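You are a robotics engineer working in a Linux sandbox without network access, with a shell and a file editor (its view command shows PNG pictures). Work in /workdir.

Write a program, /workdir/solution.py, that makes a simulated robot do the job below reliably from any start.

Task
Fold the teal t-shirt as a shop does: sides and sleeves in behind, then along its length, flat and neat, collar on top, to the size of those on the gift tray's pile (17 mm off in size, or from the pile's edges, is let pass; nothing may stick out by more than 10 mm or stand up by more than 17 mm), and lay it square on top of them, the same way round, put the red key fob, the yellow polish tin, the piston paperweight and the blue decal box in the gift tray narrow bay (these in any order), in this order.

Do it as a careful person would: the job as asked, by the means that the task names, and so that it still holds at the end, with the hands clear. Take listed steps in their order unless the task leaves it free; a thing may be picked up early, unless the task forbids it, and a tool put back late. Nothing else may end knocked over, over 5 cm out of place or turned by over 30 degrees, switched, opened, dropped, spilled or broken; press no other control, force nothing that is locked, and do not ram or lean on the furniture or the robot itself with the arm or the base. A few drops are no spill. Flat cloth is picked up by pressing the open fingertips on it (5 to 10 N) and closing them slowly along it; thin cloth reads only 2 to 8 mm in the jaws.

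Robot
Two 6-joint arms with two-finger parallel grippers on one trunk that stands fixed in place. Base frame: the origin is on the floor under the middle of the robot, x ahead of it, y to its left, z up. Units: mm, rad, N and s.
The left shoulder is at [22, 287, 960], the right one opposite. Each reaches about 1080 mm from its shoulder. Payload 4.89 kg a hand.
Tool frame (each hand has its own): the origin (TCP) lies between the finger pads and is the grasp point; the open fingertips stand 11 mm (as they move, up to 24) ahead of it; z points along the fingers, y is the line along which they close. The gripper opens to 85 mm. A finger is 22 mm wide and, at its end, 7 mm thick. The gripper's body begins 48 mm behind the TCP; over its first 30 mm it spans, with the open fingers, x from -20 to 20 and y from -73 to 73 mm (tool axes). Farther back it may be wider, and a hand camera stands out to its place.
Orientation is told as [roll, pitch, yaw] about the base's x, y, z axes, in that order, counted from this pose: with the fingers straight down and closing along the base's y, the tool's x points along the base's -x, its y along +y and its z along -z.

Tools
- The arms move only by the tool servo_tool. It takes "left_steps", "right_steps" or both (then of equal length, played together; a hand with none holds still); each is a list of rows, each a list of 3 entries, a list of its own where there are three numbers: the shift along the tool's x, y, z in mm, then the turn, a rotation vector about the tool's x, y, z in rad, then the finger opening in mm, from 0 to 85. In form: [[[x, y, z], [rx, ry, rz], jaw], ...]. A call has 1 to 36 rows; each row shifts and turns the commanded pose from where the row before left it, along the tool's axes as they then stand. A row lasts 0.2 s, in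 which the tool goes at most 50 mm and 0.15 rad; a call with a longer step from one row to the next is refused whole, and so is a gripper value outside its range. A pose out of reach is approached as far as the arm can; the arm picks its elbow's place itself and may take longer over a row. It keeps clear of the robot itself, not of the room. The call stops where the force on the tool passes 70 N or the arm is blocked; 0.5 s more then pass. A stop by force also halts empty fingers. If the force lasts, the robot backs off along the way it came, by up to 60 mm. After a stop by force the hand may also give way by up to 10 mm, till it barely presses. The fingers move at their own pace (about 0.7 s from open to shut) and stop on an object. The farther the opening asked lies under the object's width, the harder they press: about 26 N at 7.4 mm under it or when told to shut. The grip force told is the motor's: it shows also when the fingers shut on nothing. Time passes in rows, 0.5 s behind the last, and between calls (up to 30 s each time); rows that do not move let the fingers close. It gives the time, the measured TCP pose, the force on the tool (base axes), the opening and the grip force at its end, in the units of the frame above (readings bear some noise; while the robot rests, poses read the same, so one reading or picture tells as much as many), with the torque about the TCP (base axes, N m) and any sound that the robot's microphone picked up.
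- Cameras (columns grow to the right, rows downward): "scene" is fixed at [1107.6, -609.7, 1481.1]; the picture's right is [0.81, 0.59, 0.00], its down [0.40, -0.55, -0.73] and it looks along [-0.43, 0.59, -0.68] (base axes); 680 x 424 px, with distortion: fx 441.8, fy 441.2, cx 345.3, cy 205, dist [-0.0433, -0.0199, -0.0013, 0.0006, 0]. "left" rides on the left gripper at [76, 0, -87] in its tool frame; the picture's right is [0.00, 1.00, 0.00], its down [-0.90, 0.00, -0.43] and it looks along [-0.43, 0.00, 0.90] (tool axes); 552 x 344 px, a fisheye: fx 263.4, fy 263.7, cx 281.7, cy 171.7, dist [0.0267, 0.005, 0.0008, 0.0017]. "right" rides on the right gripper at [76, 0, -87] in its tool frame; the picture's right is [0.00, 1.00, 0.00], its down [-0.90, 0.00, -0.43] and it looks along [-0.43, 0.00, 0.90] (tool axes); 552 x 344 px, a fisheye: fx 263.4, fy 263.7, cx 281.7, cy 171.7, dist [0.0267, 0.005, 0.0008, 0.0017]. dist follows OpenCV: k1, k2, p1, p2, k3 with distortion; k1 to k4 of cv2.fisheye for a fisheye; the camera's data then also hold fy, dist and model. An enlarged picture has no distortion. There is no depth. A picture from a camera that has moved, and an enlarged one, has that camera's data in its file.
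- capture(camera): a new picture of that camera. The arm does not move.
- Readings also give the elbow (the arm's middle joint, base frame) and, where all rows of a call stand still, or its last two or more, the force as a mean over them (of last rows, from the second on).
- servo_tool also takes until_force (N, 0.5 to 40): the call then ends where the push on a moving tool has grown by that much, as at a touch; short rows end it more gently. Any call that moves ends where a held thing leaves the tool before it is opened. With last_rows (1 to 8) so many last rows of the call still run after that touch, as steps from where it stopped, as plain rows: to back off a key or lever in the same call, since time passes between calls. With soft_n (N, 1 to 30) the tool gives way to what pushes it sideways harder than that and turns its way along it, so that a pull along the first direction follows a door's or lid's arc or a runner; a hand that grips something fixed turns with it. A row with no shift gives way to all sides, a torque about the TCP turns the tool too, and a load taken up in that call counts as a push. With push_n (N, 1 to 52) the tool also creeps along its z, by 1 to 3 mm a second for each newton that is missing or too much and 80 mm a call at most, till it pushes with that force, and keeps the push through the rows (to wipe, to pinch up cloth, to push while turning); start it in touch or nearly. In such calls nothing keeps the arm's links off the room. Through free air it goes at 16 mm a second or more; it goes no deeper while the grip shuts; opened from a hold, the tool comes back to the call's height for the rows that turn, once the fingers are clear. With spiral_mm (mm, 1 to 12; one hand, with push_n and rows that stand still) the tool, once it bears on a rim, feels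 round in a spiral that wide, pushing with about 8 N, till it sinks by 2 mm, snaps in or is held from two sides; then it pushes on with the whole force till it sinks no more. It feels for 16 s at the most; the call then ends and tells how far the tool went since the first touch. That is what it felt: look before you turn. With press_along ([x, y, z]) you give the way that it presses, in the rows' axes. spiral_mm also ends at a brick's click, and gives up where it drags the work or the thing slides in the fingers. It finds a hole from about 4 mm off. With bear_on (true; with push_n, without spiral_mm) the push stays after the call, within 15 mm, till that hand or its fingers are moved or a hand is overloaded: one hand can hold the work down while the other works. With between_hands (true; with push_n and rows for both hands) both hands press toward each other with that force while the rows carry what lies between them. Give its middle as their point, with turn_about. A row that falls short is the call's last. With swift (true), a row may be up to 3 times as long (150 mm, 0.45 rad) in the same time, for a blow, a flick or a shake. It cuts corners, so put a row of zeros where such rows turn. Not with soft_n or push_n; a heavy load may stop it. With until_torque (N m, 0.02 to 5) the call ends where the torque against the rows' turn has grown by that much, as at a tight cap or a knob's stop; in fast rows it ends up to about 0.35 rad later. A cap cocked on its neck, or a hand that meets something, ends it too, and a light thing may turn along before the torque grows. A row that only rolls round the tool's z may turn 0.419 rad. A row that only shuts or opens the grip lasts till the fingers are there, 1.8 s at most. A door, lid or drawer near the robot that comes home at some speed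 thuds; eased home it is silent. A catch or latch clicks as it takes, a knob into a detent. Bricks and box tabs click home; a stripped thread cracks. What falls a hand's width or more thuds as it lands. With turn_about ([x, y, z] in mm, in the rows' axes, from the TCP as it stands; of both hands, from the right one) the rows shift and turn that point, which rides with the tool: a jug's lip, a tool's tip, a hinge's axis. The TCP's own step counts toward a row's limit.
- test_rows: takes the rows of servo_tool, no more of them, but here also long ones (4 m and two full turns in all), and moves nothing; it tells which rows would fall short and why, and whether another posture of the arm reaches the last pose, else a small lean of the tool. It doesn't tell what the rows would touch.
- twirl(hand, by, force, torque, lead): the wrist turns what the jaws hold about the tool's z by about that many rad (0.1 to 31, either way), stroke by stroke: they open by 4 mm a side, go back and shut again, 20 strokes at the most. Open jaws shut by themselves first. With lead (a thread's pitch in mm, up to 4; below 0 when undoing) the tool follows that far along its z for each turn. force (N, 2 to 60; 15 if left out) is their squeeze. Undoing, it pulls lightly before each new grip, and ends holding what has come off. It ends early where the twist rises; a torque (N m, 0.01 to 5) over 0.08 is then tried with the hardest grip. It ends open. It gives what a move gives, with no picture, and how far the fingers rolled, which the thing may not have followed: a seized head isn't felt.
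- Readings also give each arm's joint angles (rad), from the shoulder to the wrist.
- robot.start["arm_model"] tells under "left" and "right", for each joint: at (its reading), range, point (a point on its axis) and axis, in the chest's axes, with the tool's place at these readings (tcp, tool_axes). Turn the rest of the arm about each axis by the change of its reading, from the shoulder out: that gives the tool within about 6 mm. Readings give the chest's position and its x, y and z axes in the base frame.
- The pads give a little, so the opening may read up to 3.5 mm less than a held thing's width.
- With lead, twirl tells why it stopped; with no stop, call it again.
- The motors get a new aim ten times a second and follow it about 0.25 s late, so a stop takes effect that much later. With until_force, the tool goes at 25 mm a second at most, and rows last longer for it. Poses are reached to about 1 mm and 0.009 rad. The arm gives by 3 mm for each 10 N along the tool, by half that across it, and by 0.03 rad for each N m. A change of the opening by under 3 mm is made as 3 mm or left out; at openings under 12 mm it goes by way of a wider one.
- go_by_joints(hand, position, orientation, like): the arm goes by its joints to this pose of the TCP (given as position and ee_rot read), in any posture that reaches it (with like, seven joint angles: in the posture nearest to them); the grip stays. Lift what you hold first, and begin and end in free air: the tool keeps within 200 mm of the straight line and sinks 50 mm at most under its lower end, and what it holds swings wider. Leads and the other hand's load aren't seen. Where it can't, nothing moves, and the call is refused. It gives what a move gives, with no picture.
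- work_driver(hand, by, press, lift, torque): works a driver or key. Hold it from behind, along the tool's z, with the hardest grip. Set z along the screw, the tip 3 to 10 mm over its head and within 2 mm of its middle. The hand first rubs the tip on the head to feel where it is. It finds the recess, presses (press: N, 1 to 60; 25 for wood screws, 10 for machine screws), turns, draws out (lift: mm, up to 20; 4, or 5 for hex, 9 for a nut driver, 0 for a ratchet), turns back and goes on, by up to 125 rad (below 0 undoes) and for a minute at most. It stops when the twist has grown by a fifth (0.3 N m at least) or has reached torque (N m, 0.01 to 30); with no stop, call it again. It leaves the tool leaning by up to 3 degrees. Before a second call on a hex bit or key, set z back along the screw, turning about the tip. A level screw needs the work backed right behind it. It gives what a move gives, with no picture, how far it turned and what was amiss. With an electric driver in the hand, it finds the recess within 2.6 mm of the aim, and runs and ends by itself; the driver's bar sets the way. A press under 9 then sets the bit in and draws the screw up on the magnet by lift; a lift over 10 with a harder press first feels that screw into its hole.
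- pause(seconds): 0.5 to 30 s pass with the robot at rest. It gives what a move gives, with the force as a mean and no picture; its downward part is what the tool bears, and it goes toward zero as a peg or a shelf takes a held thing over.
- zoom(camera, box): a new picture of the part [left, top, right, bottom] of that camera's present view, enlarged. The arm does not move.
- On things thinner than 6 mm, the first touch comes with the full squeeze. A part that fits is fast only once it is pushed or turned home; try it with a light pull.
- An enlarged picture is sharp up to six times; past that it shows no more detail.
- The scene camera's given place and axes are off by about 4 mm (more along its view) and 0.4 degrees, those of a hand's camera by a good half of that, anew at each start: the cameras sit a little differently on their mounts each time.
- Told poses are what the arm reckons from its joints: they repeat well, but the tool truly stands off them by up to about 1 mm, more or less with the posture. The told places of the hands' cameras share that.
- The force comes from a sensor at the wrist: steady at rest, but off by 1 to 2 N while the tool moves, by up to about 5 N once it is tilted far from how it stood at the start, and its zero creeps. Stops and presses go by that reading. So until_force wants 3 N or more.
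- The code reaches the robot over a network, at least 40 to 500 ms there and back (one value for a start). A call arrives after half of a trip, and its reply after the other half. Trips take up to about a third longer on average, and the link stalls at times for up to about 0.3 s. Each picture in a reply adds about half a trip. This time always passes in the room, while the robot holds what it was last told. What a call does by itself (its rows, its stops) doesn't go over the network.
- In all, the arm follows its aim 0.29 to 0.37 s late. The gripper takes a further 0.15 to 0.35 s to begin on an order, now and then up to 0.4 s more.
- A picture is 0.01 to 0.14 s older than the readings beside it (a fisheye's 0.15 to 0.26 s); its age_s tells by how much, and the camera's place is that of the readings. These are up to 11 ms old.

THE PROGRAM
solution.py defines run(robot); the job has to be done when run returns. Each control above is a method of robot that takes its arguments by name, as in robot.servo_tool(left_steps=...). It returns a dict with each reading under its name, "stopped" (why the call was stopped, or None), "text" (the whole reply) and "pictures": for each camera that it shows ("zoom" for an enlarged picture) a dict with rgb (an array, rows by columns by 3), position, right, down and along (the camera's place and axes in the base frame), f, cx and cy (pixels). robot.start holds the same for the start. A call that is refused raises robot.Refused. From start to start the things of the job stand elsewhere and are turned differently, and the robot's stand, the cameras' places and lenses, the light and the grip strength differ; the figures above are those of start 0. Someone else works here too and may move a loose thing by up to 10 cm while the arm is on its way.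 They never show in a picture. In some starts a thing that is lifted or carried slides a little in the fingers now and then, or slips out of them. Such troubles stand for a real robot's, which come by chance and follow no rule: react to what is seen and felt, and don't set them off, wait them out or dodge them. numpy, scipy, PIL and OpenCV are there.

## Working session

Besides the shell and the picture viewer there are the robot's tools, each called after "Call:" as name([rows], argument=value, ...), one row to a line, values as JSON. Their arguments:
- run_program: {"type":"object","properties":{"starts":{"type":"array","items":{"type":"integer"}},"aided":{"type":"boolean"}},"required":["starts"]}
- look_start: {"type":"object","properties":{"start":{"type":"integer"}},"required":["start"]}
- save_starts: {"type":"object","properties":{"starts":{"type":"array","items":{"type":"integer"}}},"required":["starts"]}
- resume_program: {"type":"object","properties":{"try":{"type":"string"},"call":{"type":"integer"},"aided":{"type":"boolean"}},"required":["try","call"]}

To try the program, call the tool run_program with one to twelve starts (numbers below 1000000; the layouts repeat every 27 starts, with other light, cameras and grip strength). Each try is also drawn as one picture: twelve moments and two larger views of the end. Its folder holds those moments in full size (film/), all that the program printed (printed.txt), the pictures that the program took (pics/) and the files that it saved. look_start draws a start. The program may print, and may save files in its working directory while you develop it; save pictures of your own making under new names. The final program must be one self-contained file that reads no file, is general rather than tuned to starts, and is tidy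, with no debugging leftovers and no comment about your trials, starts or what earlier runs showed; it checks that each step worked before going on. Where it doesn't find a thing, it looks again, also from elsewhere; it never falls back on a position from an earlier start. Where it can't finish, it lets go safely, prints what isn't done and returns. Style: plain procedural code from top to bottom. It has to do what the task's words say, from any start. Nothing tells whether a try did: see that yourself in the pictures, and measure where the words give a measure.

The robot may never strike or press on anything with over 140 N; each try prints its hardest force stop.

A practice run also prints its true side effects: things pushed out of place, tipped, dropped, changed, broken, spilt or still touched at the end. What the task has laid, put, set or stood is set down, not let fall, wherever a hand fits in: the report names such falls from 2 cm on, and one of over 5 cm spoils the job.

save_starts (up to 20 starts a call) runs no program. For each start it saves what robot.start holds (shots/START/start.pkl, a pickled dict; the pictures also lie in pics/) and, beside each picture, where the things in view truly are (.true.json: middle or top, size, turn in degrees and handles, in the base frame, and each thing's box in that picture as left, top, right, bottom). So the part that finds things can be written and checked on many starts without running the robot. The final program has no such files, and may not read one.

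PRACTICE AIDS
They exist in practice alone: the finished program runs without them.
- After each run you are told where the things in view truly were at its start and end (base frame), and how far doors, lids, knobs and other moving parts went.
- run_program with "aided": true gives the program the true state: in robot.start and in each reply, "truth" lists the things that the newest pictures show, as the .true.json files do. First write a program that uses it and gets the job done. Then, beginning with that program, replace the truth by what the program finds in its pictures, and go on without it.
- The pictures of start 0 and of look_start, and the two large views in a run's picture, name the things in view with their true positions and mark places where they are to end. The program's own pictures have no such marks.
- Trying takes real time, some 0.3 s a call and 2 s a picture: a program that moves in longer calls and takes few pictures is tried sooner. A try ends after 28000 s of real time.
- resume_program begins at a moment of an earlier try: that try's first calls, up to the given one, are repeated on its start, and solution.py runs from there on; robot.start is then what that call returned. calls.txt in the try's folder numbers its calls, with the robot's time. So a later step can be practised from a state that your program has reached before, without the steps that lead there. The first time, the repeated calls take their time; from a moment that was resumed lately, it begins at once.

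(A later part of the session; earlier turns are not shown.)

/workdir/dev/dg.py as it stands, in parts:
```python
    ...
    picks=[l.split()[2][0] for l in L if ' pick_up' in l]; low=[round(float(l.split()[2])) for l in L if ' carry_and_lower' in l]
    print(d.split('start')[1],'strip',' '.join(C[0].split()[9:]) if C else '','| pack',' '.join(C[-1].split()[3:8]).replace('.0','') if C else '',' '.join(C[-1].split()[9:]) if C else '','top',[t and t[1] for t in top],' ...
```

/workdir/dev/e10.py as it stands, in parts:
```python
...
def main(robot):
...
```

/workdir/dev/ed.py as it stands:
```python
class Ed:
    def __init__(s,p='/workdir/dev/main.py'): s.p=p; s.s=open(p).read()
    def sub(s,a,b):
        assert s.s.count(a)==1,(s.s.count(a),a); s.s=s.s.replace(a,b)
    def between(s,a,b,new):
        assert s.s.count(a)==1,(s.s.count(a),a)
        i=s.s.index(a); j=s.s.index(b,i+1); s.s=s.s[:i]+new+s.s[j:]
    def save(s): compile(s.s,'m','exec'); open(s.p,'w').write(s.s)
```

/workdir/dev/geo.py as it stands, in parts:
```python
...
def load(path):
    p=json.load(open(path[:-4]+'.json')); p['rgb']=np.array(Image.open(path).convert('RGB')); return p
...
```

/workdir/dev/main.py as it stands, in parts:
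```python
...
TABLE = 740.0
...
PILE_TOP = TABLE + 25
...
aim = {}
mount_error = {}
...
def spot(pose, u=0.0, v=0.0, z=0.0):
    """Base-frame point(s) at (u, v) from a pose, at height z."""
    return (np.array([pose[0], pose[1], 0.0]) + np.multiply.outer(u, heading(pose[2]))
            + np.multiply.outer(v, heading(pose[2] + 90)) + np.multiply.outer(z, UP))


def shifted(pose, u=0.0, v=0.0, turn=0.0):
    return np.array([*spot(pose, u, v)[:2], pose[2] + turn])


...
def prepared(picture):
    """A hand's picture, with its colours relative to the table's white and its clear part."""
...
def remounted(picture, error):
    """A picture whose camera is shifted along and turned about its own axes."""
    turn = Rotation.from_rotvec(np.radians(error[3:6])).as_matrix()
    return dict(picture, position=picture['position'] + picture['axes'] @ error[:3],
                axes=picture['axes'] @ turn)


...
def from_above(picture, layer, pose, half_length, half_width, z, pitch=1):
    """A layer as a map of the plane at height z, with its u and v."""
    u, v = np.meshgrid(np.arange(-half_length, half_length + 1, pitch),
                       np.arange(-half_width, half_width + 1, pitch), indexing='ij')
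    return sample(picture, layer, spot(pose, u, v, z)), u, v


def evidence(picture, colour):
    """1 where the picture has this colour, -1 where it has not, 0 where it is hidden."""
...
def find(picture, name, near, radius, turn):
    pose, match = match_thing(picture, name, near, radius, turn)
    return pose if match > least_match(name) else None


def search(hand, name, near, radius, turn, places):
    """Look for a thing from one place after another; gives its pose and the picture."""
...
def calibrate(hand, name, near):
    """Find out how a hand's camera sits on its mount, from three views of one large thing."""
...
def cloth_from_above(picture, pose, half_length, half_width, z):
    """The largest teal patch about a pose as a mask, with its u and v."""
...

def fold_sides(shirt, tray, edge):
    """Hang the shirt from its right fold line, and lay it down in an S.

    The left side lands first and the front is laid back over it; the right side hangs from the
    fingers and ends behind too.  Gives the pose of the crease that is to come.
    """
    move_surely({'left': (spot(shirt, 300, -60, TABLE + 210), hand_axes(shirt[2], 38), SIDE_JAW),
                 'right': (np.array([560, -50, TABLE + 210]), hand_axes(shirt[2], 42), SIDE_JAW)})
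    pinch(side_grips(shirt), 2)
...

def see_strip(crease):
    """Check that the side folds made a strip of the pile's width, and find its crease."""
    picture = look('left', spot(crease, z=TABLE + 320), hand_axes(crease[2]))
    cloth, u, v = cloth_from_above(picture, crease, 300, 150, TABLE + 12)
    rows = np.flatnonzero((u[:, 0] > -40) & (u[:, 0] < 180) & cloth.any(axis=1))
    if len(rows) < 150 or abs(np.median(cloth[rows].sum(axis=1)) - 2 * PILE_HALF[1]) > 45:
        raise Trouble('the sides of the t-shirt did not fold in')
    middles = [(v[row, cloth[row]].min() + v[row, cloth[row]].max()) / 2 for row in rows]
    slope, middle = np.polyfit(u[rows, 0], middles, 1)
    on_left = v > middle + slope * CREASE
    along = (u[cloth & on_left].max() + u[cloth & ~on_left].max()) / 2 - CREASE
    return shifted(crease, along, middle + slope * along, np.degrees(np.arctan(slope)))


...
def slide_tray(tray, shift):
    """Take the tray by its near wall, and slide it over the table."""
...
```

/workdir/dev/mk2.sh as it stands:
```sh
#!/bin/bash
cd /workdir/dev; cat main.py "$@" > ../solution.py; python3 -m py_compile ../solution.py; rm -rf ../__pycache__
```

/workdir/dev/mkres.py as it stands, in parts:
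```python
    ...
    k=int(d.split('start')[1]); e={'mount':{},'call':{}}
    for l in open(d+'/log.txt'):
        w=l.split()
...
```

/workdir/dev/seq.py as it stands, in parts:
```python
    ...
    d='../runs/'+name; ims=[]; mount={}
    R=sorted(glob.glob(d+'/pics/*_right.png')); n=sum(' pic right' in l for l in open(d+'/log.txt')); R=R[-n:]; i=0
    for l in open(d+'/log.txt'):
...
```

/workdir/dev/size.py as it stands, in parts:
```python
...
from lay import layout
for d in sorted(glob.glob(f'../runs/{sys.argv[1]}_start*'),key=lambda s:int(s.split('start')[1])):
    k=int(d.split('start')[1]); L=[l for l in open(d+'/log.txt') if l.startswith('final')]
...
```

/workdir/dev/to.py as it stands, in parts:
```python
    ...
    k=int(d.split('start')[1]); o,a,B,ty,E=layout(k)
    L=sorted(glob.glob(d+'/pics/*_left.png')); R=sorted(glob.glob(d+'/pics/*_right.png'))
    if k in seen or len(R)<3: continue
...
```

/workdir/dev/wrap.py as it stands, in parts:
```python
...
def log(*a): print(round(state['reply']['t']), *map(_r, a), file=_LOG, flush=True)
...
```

View /workdir/dev/o.png

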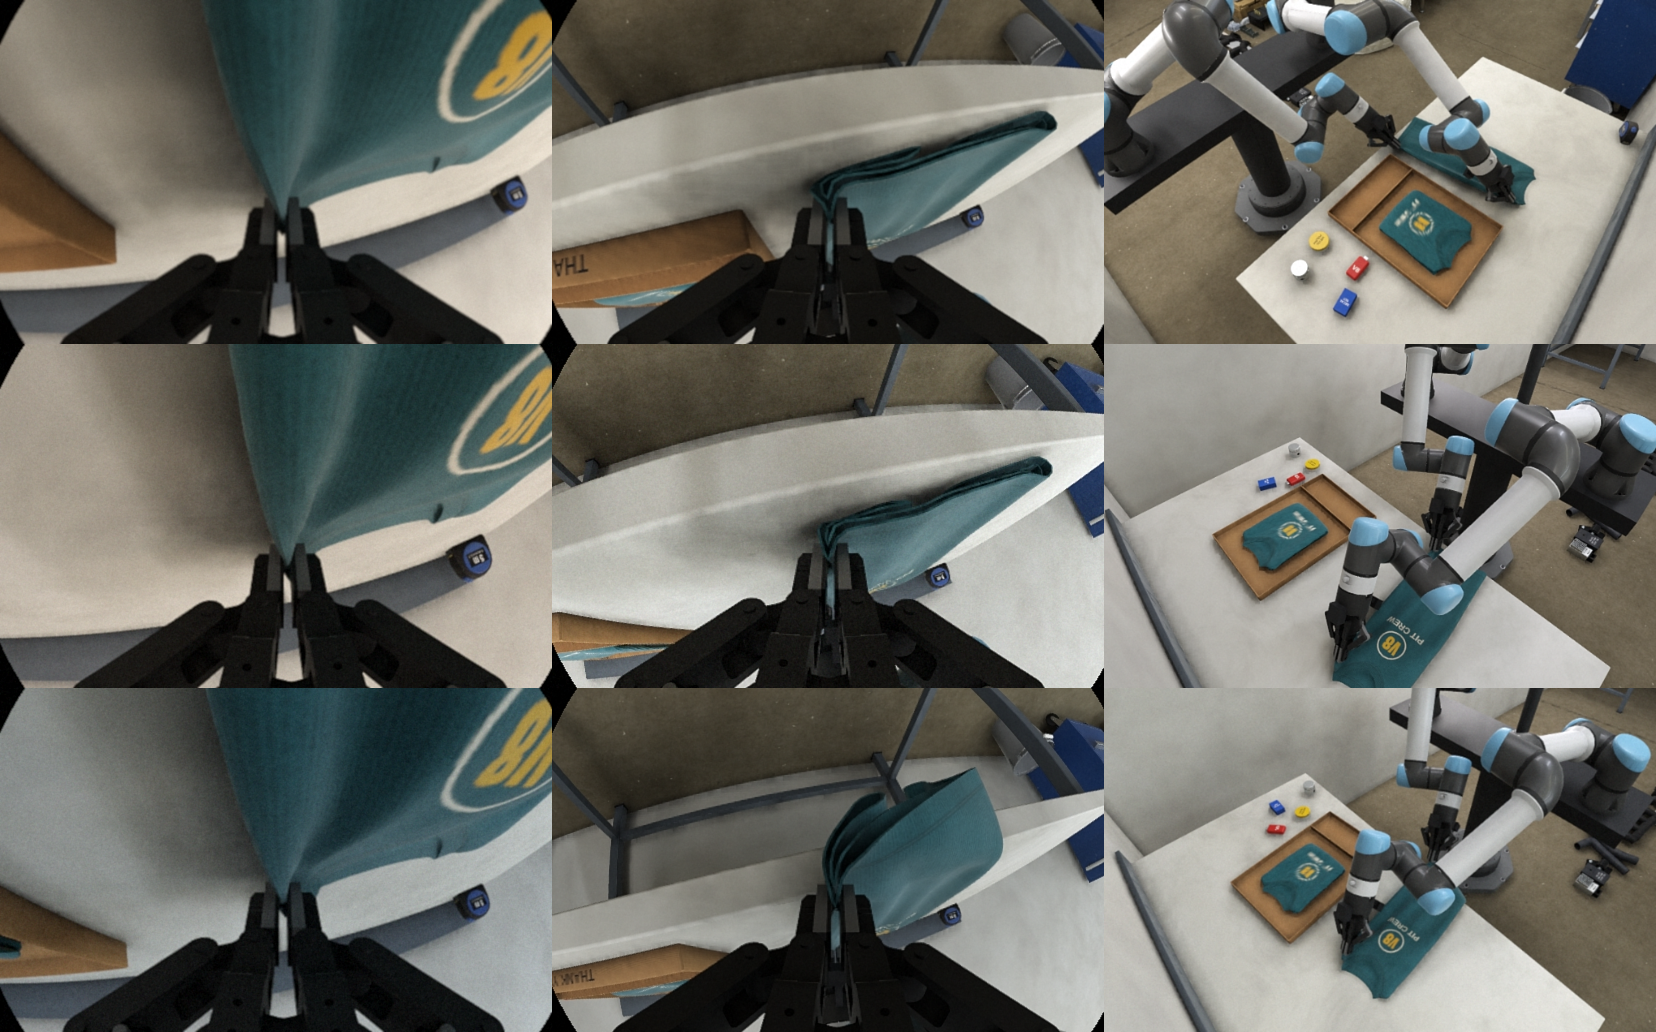

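```bash
cd /workdir/dev; cat > st.py <<'EOF'
import glob,sys
from geo import load
from main import *
ims=[]
for d in sorted(sum([glob.glob(f'../runs/{r}_start*') for r in sys.argv[1:]],[])):
    mount={}; n=sum(' pic left' in l for l in open(d+'/log.txt')); R=sorted(glob.glob(d+'/pics/*_left.png'))[-n:]; i=0
    for l in open(d+'/log.txt'):
        w=l.split()
        if len(w)>3 and w[1]=='pic' and w[2]=='left': i+=1
        if len(w)>3 and w[1]=='calib': mount[w[2]]=np.array(eval(l[l.index('['):]))
        if len(w)>3 and w[1]=='fold_sides': nom=np.array(eval(l[l.index('['):l.index(']')+1]))
        if len(w)>3 and w[1]=='see_strip':
            p=remounted(prepared(load(R[i-1])),mount['left'])
            cloth,u,v=cloth_from_above(p,nom,300,150,TABLE+12)
            yel=from_above(p,evidence(p,'yellow'),nom,300,150,TABLE+14)[0]>0; yel&=cloth
            lu,lv=u[yel].mean(),(v[yel].min()+v[yel].max())/2
            e=[(v[(u==a)&cloth].min(),v[(u==a)&cloth].max()) for a in (-60,0,80,160)]
            print(d.split('/')[-1],np.round(nom),'logo',round(lu),lv,'edges',*[f'{a},{b}' for a,b in e],'w',e[1][1]-e[1][0])
            im=np.ascontiguousarray(from_above(p,p['rgb'],nom,260,125,TABLE+12)[0][::-1,::-1]); cv2.putText(im,d.split('/')[-1],(2,14),0,.5,(255,0,255),1); ims.append(im)
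n=6
while len(ims)%n: ims.append(ims[0]*0)
cv2.imwrite('o.png',np.vstack([np.hstack(ims[i:i+n]) for i in range(0,min(12,len(ims)),n)])[...,::-1])
EOF
python3 st.py 029; python3 st.py 030
```

```text
029_start1001 [766. 267.   7.] logo 102 -1.5 edges -92,90 -91,94 -87,92 -86,89 w 185
029_start1003 [768. 267.   7.] logo 102 -9.5 edges -100,84 -100,88 -96,85 -95,81 w 188
029_start1005 [728. 316.   7.] logo 102 -7.0 edges -92,93 -90,96 -86,95 -83,91 w 186
029_start1007 [767. 267.   7.] logo 100 -9.0 edges -97,79 -96,82 -94,81 -91,78 w 178
029_start1009 [769. 267.   7.] logo 102 -4.0 edges -95,77 -95,78 -91,78 -84,75 w 173
029_start1011 [768. 267.   7.] logo 100 -9.5 edges -101,91 -99,93 -95,90 -92,85 w 192
029_start1013 [767. 267.   7.] logo 98 -4.0 edges -97,90 -95,94 -90,93 -87,91 w 189
029_start1015 [767. 267.   7.] logo 98 -6.5 edges -98,84 -97,87 -93,86 -91,83 w 184
029_start1017 [767. 267.   7.] logo 101 -2.5 edges -92,89 -92,92 -89,91 -85,87 w 184
029_start1019 [771. 266.   7.] logo 94 -3.5 edges -90,88 -89,86 -87,84 -84,82 w 175
029_start1021 [768. 267.   7.] logo 103 -8.0 edges -97,73 -97,73 -93,72 -90,68 w 170
029_start1025 [767. 267.   7.] logo 100 -9.0 edges -98,88 -97,89 -93,86 -90,86 w 186
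030_start2000 [768. 269.   7.] logo 103 -6.5 edges -94,80 -94,83 -92,83 -91,79 w 177
030_start2002 [767. 269.   7.] logo 104 -5.0 edges -95,85 -95,87 -93,86 -91,82 w 182
030_start2004 [731. 314.   7.] logo 101 -10.5 edges -100,74 -100,78 -97,77 -92,73 w 178
030_start2006 [767. 269.   7.] logo 105 -8.5 edges -97,91 -97,94 -94,90 -93,84 w 191
030_start2008 [767. 269.   7.] logo 104 -3.5 edges -90,77 -89,79 -87,80 -83,76 w 168
030_start2010 [768. 269.   7.] logo 100 -9.0 edges -96,78 -93,84 -90,86 -87,85 w 177
030_start2012 [766. 269.   7.] logo 103 -8.0 edges -97,80 -97,83 -94,83 -94,79 w 180
030_start2014 [767. 269.   7.] logo 99 -7.5 edges -94,73 -92,76 -90,75 -86,72 w 168
030_start2016 [767. 269.   7.] logo 100 -9.5 edges -97,71 -97,72 -94,73 -91,73 w 169
030_start2018 [766. 267.   7.] logo 98 -7.5 edges -93,71 -91,73 -88,73 -83,69 w 164
030_start2020 [766. 269.   7.] logo 102 -7.0 edges -98,84 -98,86 -94,85 -91,82 w 184
030_start2022 [768. 269.   7.] logo 102 -1.5 edges -93,82 -92,86 -88,85 -87,82 w 178
```

View /workdir/dev/o.png

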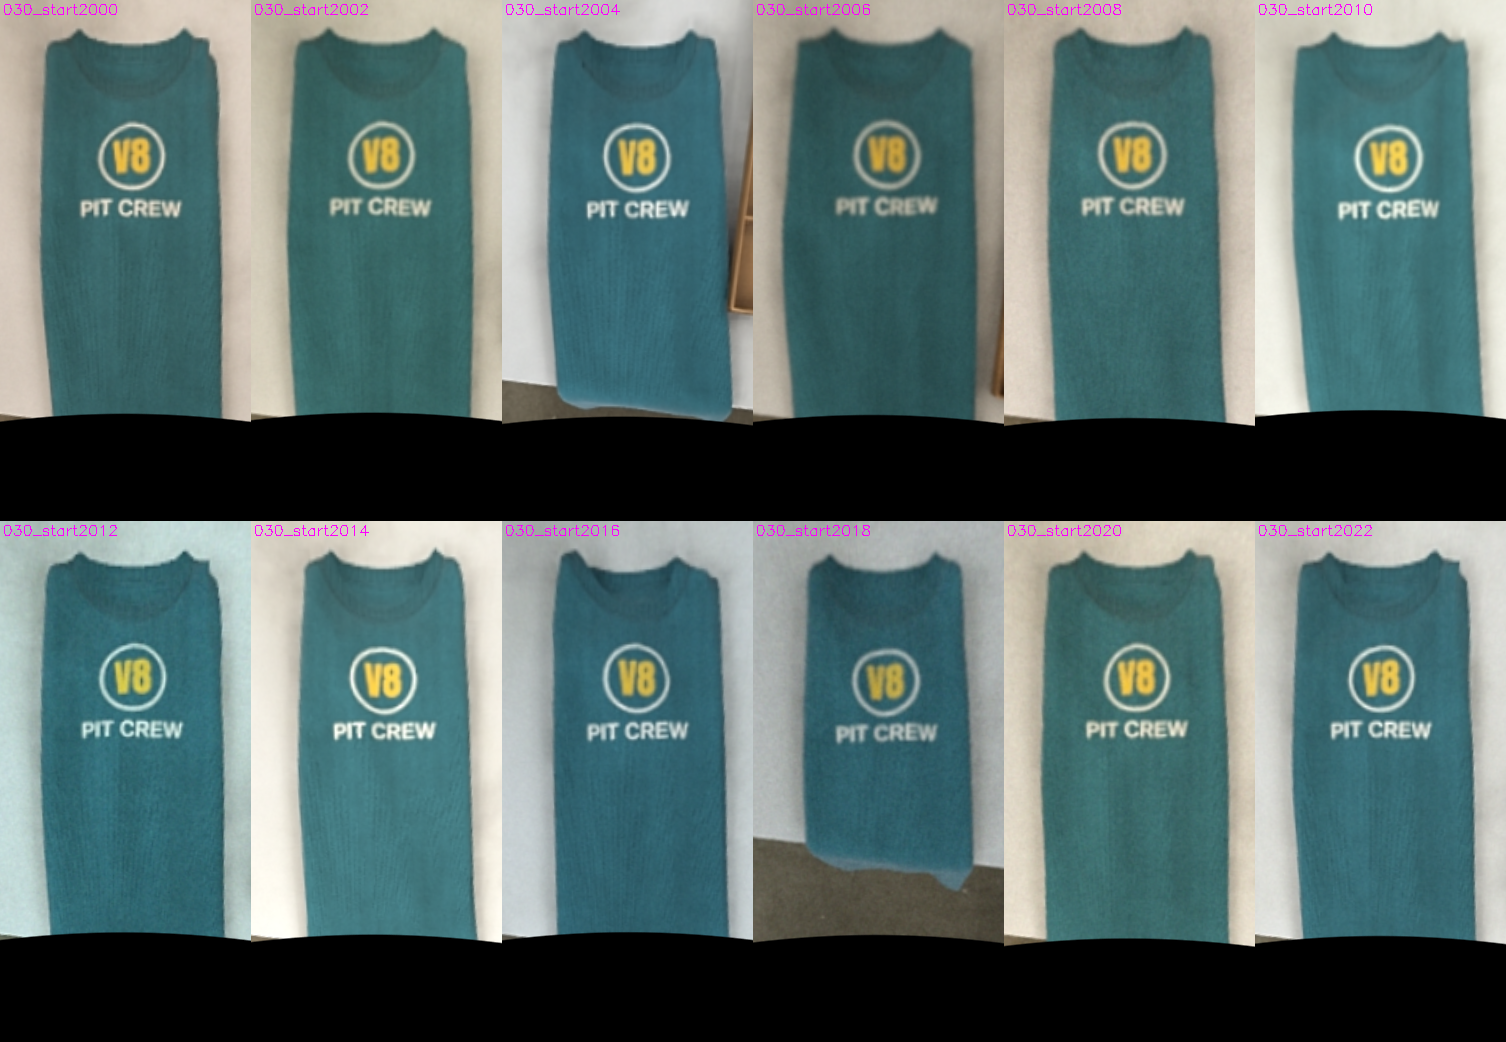

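```bash
cd /workdir/dev; cat > e30.py <<'EOF'
from ed import Ed
e=Ed()
e.sub("SIDE_TURN = {'left': 196, 'right': 182}","SIDE_TURN = {'left': 198, 'right': 184}")
e.sub("shifted(pile, u, -0.5), PILE_TOP","shifted(pile, u), PILE_TOP")
e.between("def see_tray(tray):","        pile = find(picture, 'pile'",'''def find_tray(tray, back=130):
    """The tray's pose, and a picture of it from straight before it."""
    places = [spot(tray, -u, 0, TABLE + z) for u, z in ((back, 295), (190, 360), (150, 400))]
    return search('right', 'gift tray', tray, 130, 18, places)


def see_tray(tray):
    """The poses of the tray and of its pile."""
    for _ in range(3):
        seen, picture = find_tray(tray, 110)
''')
e.sub('''    places = [spot(tray, u, 0, TABLE + z) for u, z in ((-130, 290), (-190, 360), (-150, 400))]
    tray, picture = search('right', 'gift tray', tray, 130, 18, places)
''','''    tray, picture = find_tray(tray)
''')
e.sub('''    if tray is not home:
        tray = slide_tray(tray, spot(home) - spot(tray))
    return tray
''','''    for _ in range(3):
        if np.linalg.norm(tray[:2] - home[:2]) > 8:
            tray, _ = find_tray(slide_tray(tray, spot(home) - spot(tray)))
    return tray
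''')
e.save()
EOF
PYTHONPATH=. python3 e30.py; diff main.py main_029.py; awk 'length>100' main.py; python3 -m pyflakes main.py 2>&1 | head; timeout 500 python3 mock2.py 0 3 6 20 2>&1 | tail -12; ./mk2.sh; cmp main.py ../solution.py && echo final-built
```

```text
32c32
< SIDE_GRIP = {'left': (406, -83), 'right': (24, -89)}
---
> SIDE_GRIP = {'left': (406, -84), 'right': (24, -90)}
495,500d494
< def find_tray(tray, back=130):
<     """The tray's pose, and a picture of it from straight before it."""
<     places = [spot(tray, -u, 0, TABLE + z) for u, z in ((back, 295), (190, 360), (150, 400))]
<     return search('right', 'gift tray', tray, 130, 18, places)
< 
< 
502c496
<     """The poses of the tray and of its pile."""
---
>     """The poses of the tray and of its pile, seen from straight before the tray."""
504c498,499
<         seen, picture = find_tray(tray, 110)
---
>         places = [spot(tray, u, 0, TABLE + z) for u, z in ((-110, 300), (-190, 360), (-150, 400))]
>         seen, picture = search('right', 'gift tray', tray, 130, 18, places)
709c704
<         return dict(crease_grips(shifted(pile, u), PILE_TOP + height, pitch, twist), **pace)
---
>         return dict(crease_grips(shifted(pile, u, -1.5), PILE_TOP + height, pitch, twist), **pace)
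797,799c792,793
<     for _ in range(3):
<         if np.linalg.norm(tray[:2] - home[:2]) > 8:
<             tray, _ = find_tray(slide_tray(tray, spot(home) - spot(tray)))
---
>     if tray is not home:
>         tray = slide_tray(tray, spot(home) - spot(tray))
835c829,830
<     tray, picture = find_tray(tray)
---
>     places = [spot(tray, u, 0, TABLE + z) for u, z in ((-130, 290), (-190, 360), (-150, 400))]
>     tray, picture = search('right', 'gift tray', tray, 130, 18, places)
python3.13: No module named pyflakes
Not quite done: the folded t-shirt is 28 mm off the edges of the pile.
0 t 304 calls 102 [] [('slide', [-17.0, 6.0]), ('itemgap', 55, 'edge', 24), ('slide', [17.0, -6.0]), ('itemgap', 51, 'edge', 41), ('pis', 6, -6, 100, 0, 14, 42), ('yel', 2, -6, 32, 0, 14, 53), ('blu', 73, -6, -27, 0, 14, 34), ('red', 26, 84, -89, 0, 14, 34)]
Not quite done: the folded t-shirt is 28 mm off the edges of the pile.
3 t 301 calls 102 [] [('slide', [-83.0, 27.0]), ('itemgap', 69, 'edge', 29), ('slide', [83.0, -27.0]), ('itemgap', 46, 'edge', 112), ('pis', 4, -3, 100, 0, 14, 42), ('yel', 0, -3, 32, 0, 14, 53), ('blu', -36, -3, -27, 0, 14, 34), ('red', 37, 87, -89, 0, 14, 34)]
Not quite done: the folded t-shirt is 28 mm off the edges of the pile.
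6 t 291 calls 101 [] [('slide', [-26.0, 7.0]), ('itemgap', 55, 'edge', 98), ('slide', [26.0, -7.0]), ('itemgap', 53, 'edge', 124), ('pis', 0, 0, 100, 12, 14, 42), ('yel', 5, 0, 32, 0, 14, 53), ('blu', -13, 0, -27, 0, 14, 34), ('red', 9, 90, -89, 0, 14, 34)]
Not quite done: the folded t-shirt is 28 mm off the edges of the pile.
20 t 300 calls 102 [] [('slide', [-41.0, 7.0]), ('itemgap', 57, 'edge', 2), ('slide', [41.0, -7.0]), ('itemgap', 46, 'edge', 44), ('pis', 2, 6, 100, 0, 14, 42), ('yel', 6, 6, 32, 0, 14, 53), ('blu', 87, 6, -27, 0, 14, 34), ('red', -48, -84, -88, 0, 14, 34)]
final-built
```

Call:
run_program(starts=[3000,3002,3004,3006,3008,3010,3012,3014,3016,3018,3020,3022])

```text
start 3000: the program ran to its end; ended at 305 s after 120 calls; force stops 0; side effects: none; picture: runs/034_start3000/film.png
truly, at the start (base frame, mm): teal t-shirt middle [962.0, 338.0, 742.0], its own corners (two of the hem, then the upper outer ends) [[751.0, 530.0, 742.0], [713.0, 199.0, 742.0], [1047.0, 75.0, 743.0], [1105.0, 576.0, 743.0]], the middle of its top edge [1164.0, 315.0, 742.0], 100% lying open; red key fob middle [901.0, -319.0, 748.0], turned 127.0 degrees; gift tray narrow bay top [807.0, -96.0, 744.0], turned -93.0 degrees; yellow polish tin middle [705.0, -327.0, 751.0], turned 15.0 degrees; piston paperweight middle [757.0, -420.0, 759.0], turned -101.0 degrees; blue decal box middle [911.0, -430.0, 750.0], turned -126.0 degrees
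truly, at the end (base frame, mm): teal t-shirt middle [993.0, -106.0, 776.0], its own corners (two of the hem, then the upper outer ends) [[1074.0, -95.0, 775.0], [1080.0, -123.0, 771.0], [1051.0, -75.0, 774.0], [1035.0, -103.0, 773.0]], the middle of its top edge [1108.0, -109.0, 766.0], 28% lying open; red key fob middle [803.0, -188.0, 752.0], turned 177.0 degrees; gift tray narrow bay top [807.0, -96.0, 744.0], turned -93.0 degrees; yellow polish tin middle [811.0, -60.0, 755.0], turned 11.0 degrees; piston paperweight middle [814.0, 3.0, 763.0], turned -103.0 degrees; blue decal box middle [805.0, -121.0, 754.0], turned -93.0 degrees

start 3002: the program ran to its end; ended at 303 s after 117 calls; force stops 0; side effects: none; picture: runs/034_start3002/film.png
truly, at the start (base frame, mm): teal t-shirt middle [844.0, 369.0, 742.0], its own corners (two of the hem, then the upper outer ends) [[609.0, 531.0, 742.0], [615.0, 198.0, 742.0], [962.0, 118.0, 743.0], [954.0, 623.0, 743.0]], the middle of its top edge [1046.0, 372.0, 742.0], 100% lying open; red key fob middle [839.0, -319.0, 748.0], turned -106.0 degrees; gift tray narrow bay top [698.0, -108.0, 744.0], turned -88.0 degrees; yellow polish tin middle [736.0, -318.0, 751.0], turned 96.0 degrees; piston paperweight middle [661.0, -373.0, 759.0], turned -21.0 degrees; blue decal box middle [775.0, -435.0, 750.0], turned 139.0 degrees
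truly, at the end (base frame, mm): teal t-shirt middle [882.0, -100.0, 777.0], its own corners (two of the hem, then the upper outer ends) [[955.0, -73.0, 776.0], [968.0, -124.0, 772.0], [925.0, -59.0, 781.0], [940.0, -93.0, 770.0]], the middle of its top edge [999.0, -115.0, 767.0], 29% lying open; red key fob middle [702.0, -197.0, 752.0], turned -178.0 degrees; gift tray narrow bay top [698.0, -108.0, 744.0], turned -88.0 degrees; yellow polish tin middle [696.0, -71.0, 755.0], turned 99.0 degrees; piston paperweight middle [694.0, -8.0, 763.0], turned -19.0 degrees; blue decal box middle [698.0, -132.0, 754.0], turned 92.0 degrees

start 3004: the program ran to its end; ended at 273 s after 108 calls; force stops 0; side effects: none; picture: runs/034_start3004/film.png
truly, at the start (base frame, mm): teal t-shirt middle [892.0, 385.0, 742.0], its own corners (two of the hem, then the upper outer ends) [[673.0, 568.0, 742.0], [649.0, 236.0, 742.0], [989.0, 125.0, 743.0], [1025.0, 629.0, 743.0]], the middle of its top edge [1095.0, 371.0, 742.0], 100% lying open; red key fob middle [902.0, -243.0, 748.0], turned -65.0 degrees; gift tray narrow bay top [741.0, -52.0, 744.0], turned -90.0 degrees; yellow polish tin middle [710.0, -288.0, 751.0], turned -20.0 degrees; piston paperweight middle [706.0, -384.0, 759.0], turned 70.0 degrees; blue decal box middle [867.0, -334.0, 750.0], turned -103.0 degrees
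truly, at the end (base frame, mm): teal t-shirt middle [928.0, -50.0, 777.0], its own corners (two of the hem, then the upper outer ends) [[1013.0, -28.0, 770.0], [1013.0, -95.0, 773.0], [980.0, -18.0, 780.0], [996.0, -40.0, 774.0]], the middle of its top edge [1043.0, -66.0, 766.0], 29% lying open; red key fob middle [743.0, -136.0, 752.0], turned 0.0 degrees; gift tray narrow bay top [741.0, -52.0, 744.0], turned -90.0 degrees; yellow polish tin middle [742.0, -15.0, 755.0], turned -20.0 degrees; piston paperweight middle [744.0, 48.0, 763.0], turned 69.0 degrees; blue decal box middle [741.0, -77.0, 754.0], turned -90.0 degrees

start 3006: the program ran to its end; ended at 297 s after 120 calls; force stops 0; side effects: none; picture: runs/034_start3006/film.png
truly, at the start (base frame, mm): teal t-shirt middle [912.0, 345.0, 742.0], its own corners (two of the hem, then the upper outer ends) [[655.0, 469.0, 742.0], [713.0, 141.0, 742.0], [1068.0, 116.0, 743.0], [982.0, 613.0, 743.0]], the middle of its top edge [1112.0, 380.0, 742.0], 100% lying open; red key fob middle [946.0, -295.0, 748.0], turned -136.0 degrees; gift tray narrow bay top [752.0, -77.0, 744.0], turned -90.0 degrees; yellow polish tin middle [723.0, -345.0, 751.0], turned -106.0 degrees; piston paperweight middle [705.0, -465.0, 759.0], turned -82.0 degrees; blue decal box middle [780.0, -472.0, 750.0], turned -128.0 degrees
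truly, at the end (base frame, mm): teal t-shirt middle [938.0, -73.0, 776.0], its own corners (two of the hem, then the upper outer ends) [[1019.0, -53.0, 774.0], [1018.0, -98.0, 776.0], [988.0, -32.0, 779.0], [972.0, -89.0, 770.0]], the middle of its top edge [1054.0, -74.0, 766.0], 30% lying open; red key fob middle [752.0, -161.0, 752.0], turned -180.0 degrees; gift tray narrow bay top [751.0, -76.0, 744.0], turned -90.0 degrees; yellow polish tin middle [751.0, -36.0, 755.0], turned -105.0 degrees; piston paperweight middle [755.0, 26.0, 763.0], turned -81.0 degrees; blue decal box middle [752.0, -97.0, 754.0], turned -90.0 degrees

start 3008: the program ran to its end; ended at 287 s after 107 calls; force stops 0; side effects: none; picture: runs/034_start3008/film.png
truly, at the start (base frame, mm): teal t-shirt middle [846.0, 434.0, 742.0], its own corners (two of the hem, then the upper outer ends) [[624.0, 614.0, 742.0], [605.0, 282.0, 742.0], [945.0, 176.0, 743.0], [974.0, 680.0, 743.0]], the middle of its top edge [1048.0, 423.0, 742.0], 100% lying open; red key fob middle [814.0, -247.0, 748.0], turned -65.0 degrees; gift tray narrow bay top [752.0, -48.0, 744.0], turned -86.0 degrees; yellow polish tin middle [639.0, -191.0, 751.0], turned 49.0 degrees; piston paperweight middle [724.0, -314.0, 759.0], turned -168.0 degrees; blue decal box middle [916.0, -260.0, 750.0], turned -133.0 degrees
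truly, at the end (base frame, mm): teal t-shirt middle [938.0, -37.0, 777.0], its own corners (two of the hem, then the upper outer ends) [[1017.0, -24.0, 773.0], [1020.0, -61.0, 777.0], [976.0, 11.0, 783.0], [985.0, -59.0, 774.0]], the middle of its top edge [1052.0, -33.0, 766.0], 27% lying open; red key fob middle [760.0, -136.0, 752.0], turned 3.0 degrees; gift tray narrow bay top [752.0, -48.0, 744.0], turned -86.0 degrees; yellow polish tin middle [750.0, -16.0, 755.0], turned 53.0 degrees; piston paperweight middle [747.0, 50.0, 763.0], turned -164.0 degrees; blue decal box middle [753.0, -78.0, 754.0], turned -86.0 degrees

start 3010: the program ran to its end; ended at 284 s after 119 calls; force stops 0; side effects: none; picture: runs/034_start3010/film.png
truly, at the start (base frame, mm): teal t-shirt middle [884.0, 294.0, 742.0], its own corners (two of the hem, then the upper outer ends) [[680.0, 493.0, 742.0], [630.0, 164.0, 742.0], [960.0, 27.0, 743.0], [1035.0, 526.0, 743.0]], the middle of its top edge [1085.0, 263.0, 742.0], 100% lying open; red key fob middle [654.0, -385.0, 748.0], turned -13.0 degrees; gift tray narrow bay top [769.0, -140.0, 744.0], turned -97.0 degrees; yellow polish tin middle [645.0, -287.0, 751.0], turned 166.0 degrees; piston paperweight middle [677.0, -513.0, 759.0], turned 1.0 degrees; blue decal box middle [920.0, -424.0, 750.0], turned -70.0 degrees
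truly, at the end (base frame, mm): teal t-shirt middle [951.0, -161.0, 776.0], its own corners (two of the hem, then the upper outer ends) [[1042.0, -144.0, 774.0], [1040.0, -201.0, 770.0], [1002.0, -117.0, 778.0], [999.0, -161.0, 770.0]], the middle of its top edge [1066.0, -184.0, 766.0], 29% lying open; red key fob middle [761.0, -220.0, 752.0], turned -8.0 degrees; gift tray narrow bay top [769.0, -140.0, 744.0], turned -97.0 degrees; yellow polish tin middle [773.0, -101.0, 755.0], turned 161.0 degrees; piston paperweight middle [784.0, -40.0, 763.0], turned -6.0 degrees; blue decal box middle [766.0, -162.0, 754.0], turned -97.0 degrees

start 3012: the program ran to its end; ended at 309 s after 120 calls; force stops 0; side effects: none; picture: runs/034_start3012/film.png
truly, at the start (base frame, mm): teal t-shirt middle [864.0, 450.0, 742.0], its own corners (two of the hem, then the upper outer ends) [[634.0, 620.0, 742.0], [629.0, 287.0, 742.0], [974.0, 195.0, 743.0], [982.0, 700.0, 743.0]], the middle of its top edge [1066.0, 446.0, 742.0], 100% lying open; red key fob middle [845.0, -265.0, 748.0], turned -93.0 degrees; gift tray narrow bay top [740.0, -27.0, 744.0], turned -96.0 degrees; yellow polish tin middle [711.0, -283.0, 751.0], turned -106.0 degrees; piston paperweight middle [683.0, -389.0, 759.0], turned 179.0 degrees; blue decal box middle [914.0, -338.0, 750.0], turned -103.0 degrees; gift tray middle [895.0, -42.0, 751.0], turned -96.0 degrees
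truly, at the end (base frame, mm): teal t-shirt middle [926.0, -45.0, 777.0], its own corners (two of the hem, then the upper outer ends) [[1006.0, -39.0, 774.0], [987.0, -93.0, 783.0], [980.0, -8.0, 779.0], [981.0, -70.0, 771.0]], the middle of its top edge [1040.0, -76.0, 766.0], 29% lying open; red key fob middle [731.0, -111.0, 752.0], turned -7.0 degrees; gift tray narrow bay top [740.0, -26.0, 744.0], turned -96.0 degrees; yellow polish tin middle [745.0, 9.0, 755.0], turned -112.0 degrees; piston paperweight middle [754.0, 73.0, 763.0], turned 172.0 degrees; blue decal box middle [738.0, -53.0, 754.0], turned -96.0 degrees

start 3014: the program ran to its end; ended at 365 s after 153 calls; force stops 0; side effects: none; picture: runs/034_start3014/film.png
truly, at the start (base frame, mm): teal t-shirt middle [866.0, 413.0, 742.0], its own corners (two of the hem, then the upper outer ends) [[627.0, 570.0, 742.0], [641.0, 237.0, 742.0], [990.0, 165.0, 743.0], [970.0, 670.0, 743.0]], the middle of its top edge [1068.0, 421.0, 742.0], 100% lying open; red key fob middle [755.0, -251.0, 748.0], turned -164.0 degrees; gift tray narrow bay top [776.0, -53.0, 744.0], turned -90.0 degrees; yellow polish tin middle [646.0, -288.0, 751.0], turned -89.0 degrees; piston paperweight middle [789.0, -342.0, 759.0], turned -79.0 degrees; blue decal box middle [837.0, -419.0, 750.0], turned 118.0 degrees; gift tray middle [932.0, -53.0, 751.0], turned -90.0 degrees
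truly, at the end (base frame, mm): teal t-shirt middle [961.0, -48.0, 777.0], its own corners (two of the hem, then the upper outer ends) [[1051.0, -14.0, 771.0], [1020.0, -60.0, 779.0], [1002.0, 7.0, 788.0], [1012.0, -42.0, 769.0]], the middle of its top edge [1077.0, -47.0, 766.0], 29% lying open; red key fob middle [776.0, -147.0, 752.0], turned 180.0 degrees; gift tray narrow bay top [775.0, -54.0, 744.0], turned -90.0 degrees; yellow polish tin middle [776.0, -17.0, 755.0], turned -78.0 degrees; piston paperweight middle [777.0, 46.0, 763.0], turned -79.0 degrees; blue decal box middle [776.0, -79.0, 754.0], turned 90.0 degrees

start 3016: the program ran to its end; ended at 264 s after 108 calls; force stops 0; side effects: none; picture: runs/034_start3016/film.png
truly, at the start (base frame, mm): teal t-shirt middle [876.0, 393.0, 742.0], its own corners (two of the hem, then the upper outer ends) [[653.0, 573.0, 742.0], [635.0, 240.0, 742.0], [975.0, 135.0, 743.0], [1004.0, 639.0, 743.0]], the middle of its top edge [1078.0, 382.0, 742.0], 100% lying open; red key fob middle [943.0, -343.0, 748.0], turned -95.0 degrees; gift tray narrow bay top [670.0, -82.0, 744.0], turned -90.0 degrees; yellow polish tin middle [709.0, -299.0, 751.0], turned 123.0 degrees; piston paperweight middle [649.0, -410.0, 759.0], turned -141.0 degrees; blue decal box middle [846.0, -392.0, 750.0], turned 134.0 degrees; gift tray middle [826.0, -82.0, 751.0], turned -90.0 degrees
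truly, at the end (base frame, mm): teal t-shirt middle [856.0, -80.0, 777.0], its own corners (two of the hem, then the upper outer ends) [[937.0, -58.0, 772.0], [940.0, -104.0, 774.0], [904.0, -48.0, 788.0], [911.0, -72.0, 771.0]], the middle of its top edge [971.0, -82.0, 766.0], 28% lying open; red key fob middle [671.0, -172.0, 752.0], turned -180.0 degrees; gift tray narrow bay top [670.0, -82.0, 744.0], turned -90.0 degrees; yellow polish tin middle [671.0, -48.0, 755.0], turned 124.0 degrees; piston paperweight middle [672.0, 16.0, 763.0], turned -141.0 degrees; blue decal box middle [674.0, -110.0, 754.0], turned 90.0 degrees

start 3018: the program ran to its end; ended at 285 s after 108 calls; force stops 0; side effects: none; picture: runs/034_start3018/film.png
truly, at the start (base frame, mm): teal t-shirt middle [847.0, 446.0, 742.0], its own corners (two of the hem, then the upper outer ends) [[615.0, 612.0, 742.0], [615.0, 279.0, 742.0], [961.0, 193.0, 743.0], [961.0, 698.0, 743.0]], the middle of its top edge [1049.0, 446.0, 742.0], 100% lying open; red key fob middle [837.0, -283.0, 748.0], turned 172.0 degrees; gift tray narrow bay top [719.0, -53.0, 744.0], turned -90.0 degrees; yellow polish tin middle [698.0, -267.0, 751.0], turned -52.0 degrees; piston paperweight middle [695.0, -406.0, 759.0], turned -178.0 degrees; blue decal box middle [781.0, -400.0, 750.0], turned -142.0 degrees; gift tray middle [874.0, -52.0, 751.0], turned -90.0 degrees; folded teal t-shirt middle [917.0, -50.0, 754.0], turned -90.0 degrees
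truly, at the end (base frame, mm): teal t-shirt middle [901.0, -51.0, 777.0], its own corners (two of the hem, then the upper outer ends) [[989.0, -29.0, 775.0], [991.0, -75.0, 776.0], [953.0, -9.0, 786.0], [962.0, -67.0, 771.0]], the middle of its top edge [1012.0, -59.0, 766.0], 27% lying open; red key fob middle [719.0, -145.0, 752.0], turned -180.0 degrees; gift tray narrow bay top [719.0, -53.0, 744.0], turned -90.0 degrees; yellow polish tin middle [719.0, -17.0, 755.0], turned -52.0 degrees; piston paperweight middle [721.0, 48.0, 763.0], turned -178.0 degrees; blue decal box middle [717.0, -79.0, 754.0], turned -89.0 degrees

start 3020: the program ran to its end; ended at 388 s after 131 calls; force stops 0; side effects: none; picture: runs/034_start3020/film.png
truly, at the start (base frame, mm): teal t-shirt middle [889.0, 470.0, 742.0], its own corners (two of the hem, then the upper outer ends) [[641.0, 611.0, 742.0], [677.0, 280.0, 742.0], [1031.0, 232.0, 743.0], [975.0, 733.0, 742.0]], the middle of its top edge [1091.0, 493.0, 742.0], 100% lying open; red key fob middle [850.0, -178.0, 748.0], turned -95.0 degrees; gift tray narrow bay top [691.0, 23.0, 744.0], turned -93.0 degrees; yellow polish tin middle [652.0, -200.0, 751.0], turned 108.0 degrees; piston paperweight middle [648.0, -294.0, 759.0], turned 59.0 degrees; blue decal box middle [778.0, -347.0, 750.0], turned -154.0 degrees; gift tray middle [847.0, 15.0, 751.0], turned -93.0 degrees; folded teal t-shirt middle [889.0, 14.0, 754.0], turned -94.0 degrees
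truly, at the end (base frame, mm): teal t-shirt middle [877.0, 16.0, 776.0], its own corners (two of the hem, then the upper outer ends) [[971.0, 42.0, 774.0], [948.0, -19.0, 776.0], [927.0, 59.0, 779.0], [921.0, 3.0, 770.0]], the middle of its top edge [991.0, 15.0, 766.0], 30% lying open; red key fob middle [686.0, -71.0, 752.0], turned 177.0 degrees; gift tray narrow bay top [691.0, 23.0, 744.0], turned -93.0 degrees; yellow polish tin middle [692.0, 58.0, 755.0], turned 104.0 degrees; piston paperweight middle [696.0, 124.0, 763.0], turned 59.0 degrees; blue decal box middle [690.0, -3.0, 754.0], turned -93.0 degrees

start 3022: the program ran to its end; ended at 309 s after 113 calls; force stops 0; side effects: none; picture: runs/034_start3022/film.png
truly, at the start (base frame, mm): teal t-shirt middle [839.0, 391.0, 742.0], its own corners (two of the hem, then the upper outer ends) [[604.0, 552.0, 742.0], [611.0, 219.0, 742.0], [959.0, 142.0, 743.0], [948.0, 646.0, 743.0]], the middle of its top edge [1042.0, 396.0, 742.0], 100% lying open; red key fob middle [898.0, -251.0, 748.0], turned -114.0 degrees; gift tray narrow bay top [748.0, -32.0, 744.0], turned -92.0 degrees; yellow polish tin middle [673.0, -267.0, 751.0], turned 46.0 degrees; piston paperweight middle [718.0, -360.0, 759.0], turned -176.0 degrees; blue decal box middle [800.0, -338.0, 750.0], turned 30.0 degrees
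truly, at the end (base frame, mm): teal t-shirt middle [935.0, -38.0, 775.0], its own corners (two of the hem, then the upper outer ends) [[1027.0, -18.0, 774.0], [1027.0, -79.0, 771.0], [985.0, 13.0, 779.0], [979.0, -76.0, 772.0]], the middle of its top edge [1051.0, -44.0, 767.0], 28% lying open; red key fob middle [744.0, -123.0, 752.0], turned 177.0 degrees; gift tray narrow bay top [748.0, -32.0, 744.0], turned -92.0 degrees; yellow polish tin middle [749.0, 6.0, 755.0], turned 44.0 degrees; piston paperweight middle [752.0, 68.0, 763.0], turned -178.0 degrees; blue decal box middle [747.0, -56.0, 754.0], turned 88.0 degrees
```

```bash
cd /workdir/dev; cat > ver.py <<'EOF'
import glob,sys,os
from geo import load
import main
from main import *
ims=[];ends=[]
for d in sorted(glob.glob(f'../runs/{sys.argv[1]}_start*'),key=lambda d:int(d.split('start')[1])):
    name=d.split('start')[1]
    R=[load(f) for f in sorted(glob.glob(d+'/pics/*_right.png'))[1:]]
    mount_error['right']=np.zeros(6); aim['right']=(np.zeros(3),None,0)
    tray=find(prepared(R[0]),'gift tray',(860,-80,0),260,30); it=iter(R[1:4])
    main.look=lambda *a: remounted(prepared(next(it)),np.zeros(6))
    calibrate('right','gift tray',tray); P=lambda p: remounted(prepared(p),mount_error['right'])
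    y0=np.sign(R[0]['right'][1]); k=[i for i,p in enumerate(R) if p['right'][1]*y0<-.9]
    p=P(R[k[0]-1]); t=find(p,'gift tray',tray,130,18); pile=find(p,'pile',shifted(t,43),30,3); pile[2]=t[2]
    p=P(R[k[-1]]); cloth,u,v=cloth_from_above(p,pile,155,140,PILE_TOP+16)
    w=[int(cloth[155+a].sum()) for a in (-100,-50,0,50,85)]
    print(name,'squarings',len(k)-1,'u',u[cloth].min(),u[cloth].max(),'v',v[cloth].min(),v[cloth].max(),'size',np.ptp(u[cloth]),np.ptp(v[cloth]),'widths',w,'| printed:',repr(open(d+'/printed.txt').read()[:150]))
    im=np.ascontiguousarray(from_above(p,p['rgb'],pile,150,140,PILE_TOP+12)[0]); cv2.rectangle(im,(46,36),(234,264),(255,0,0),1)
    im=np.ascontiguousarray(im[::-1,::-1]); cv2.putText(im,name,(2,14),0,.5,(255,0,255),1); ims.append(im)
    p=P(R[-2]); im=np.ascontiguousarray(from_above(p,p['rgb'],shifted(tray,-20),230,175,TABLE+22,1.25)[0][::-1,::-1]); ends.append(im)
n=6
while len(ims)%n: ims.append(ims[0]*0); ends.append(ends[0]*0)
cv2.imwrite('o.png',np.vstack([np.hstack(a[i:i+n]) for i in range(0,len(ims),n) for a in (ims,ends)])[...,::-1])
EOF
python3 ver.py 034; ls ../runs/034_start3000/film | head -20
```

```text
3000 squarings 1 u -120 107 v -94 89 size 227 183 widths [180, 178, 182, 176, 174] | printed: ''
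3002 squarings 3 u -122 109 v -96 97 size 231 193 widths [185, 187, 187, 185, 177] | printed: ''
3004 squarings 1 u -121 110 v -95 96 size 231 191 widths [184, 185, 187, 190, 185] | printed: ''
3006 squarings 1 u -119 111 v -96 94 size 230 190 widths [181, 185, 188, 188, 183] | printed: ''
3008 squarings 1 u -118 108 v -96 87 size 226 183 widths [170, 174, 179, 180, 169] | printed: ''
3010 squarings 1 u -123 107 v -94 93 size 230 187 widths [182, 183, 188, 186, 165] | printed: ''
3012 squarings 1 u -118 113 v -94 92 size 231 186 widths [179, 182, 184, 185, 180] | printed: ''
3014 squarings 1 u -117 112 v -90 94 size 229 184 widths [173, 178, 182, 184, 179] | printed: ''
3016 squarings 1 u -119 109 v -94 93 size 228 187 widths [181, 184, 184, 185, 179] | printed: ''
3018 squarings 1 u -124 100 v -94 93 size 224 187 widths [177, 177, 185, 187, 160] | printed: ''
3020 squarings 3 u -117 110 v -94 99 size 227 193 widths [178, 182, 185, 193, 165] | printed: ''
3022 squarings 0 u -119 110 v -94 94 size 229 188 widths [168, 173, 183, 188, 185] | printed: ''
00_0s.png
01_20s.png
02_42s.png
03_60s.png
04_82s.png
05_100s.png
06_120s.png
07_152s.png
08_187s.png
09_222s.png
10_264s.png
11_305s.png
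```

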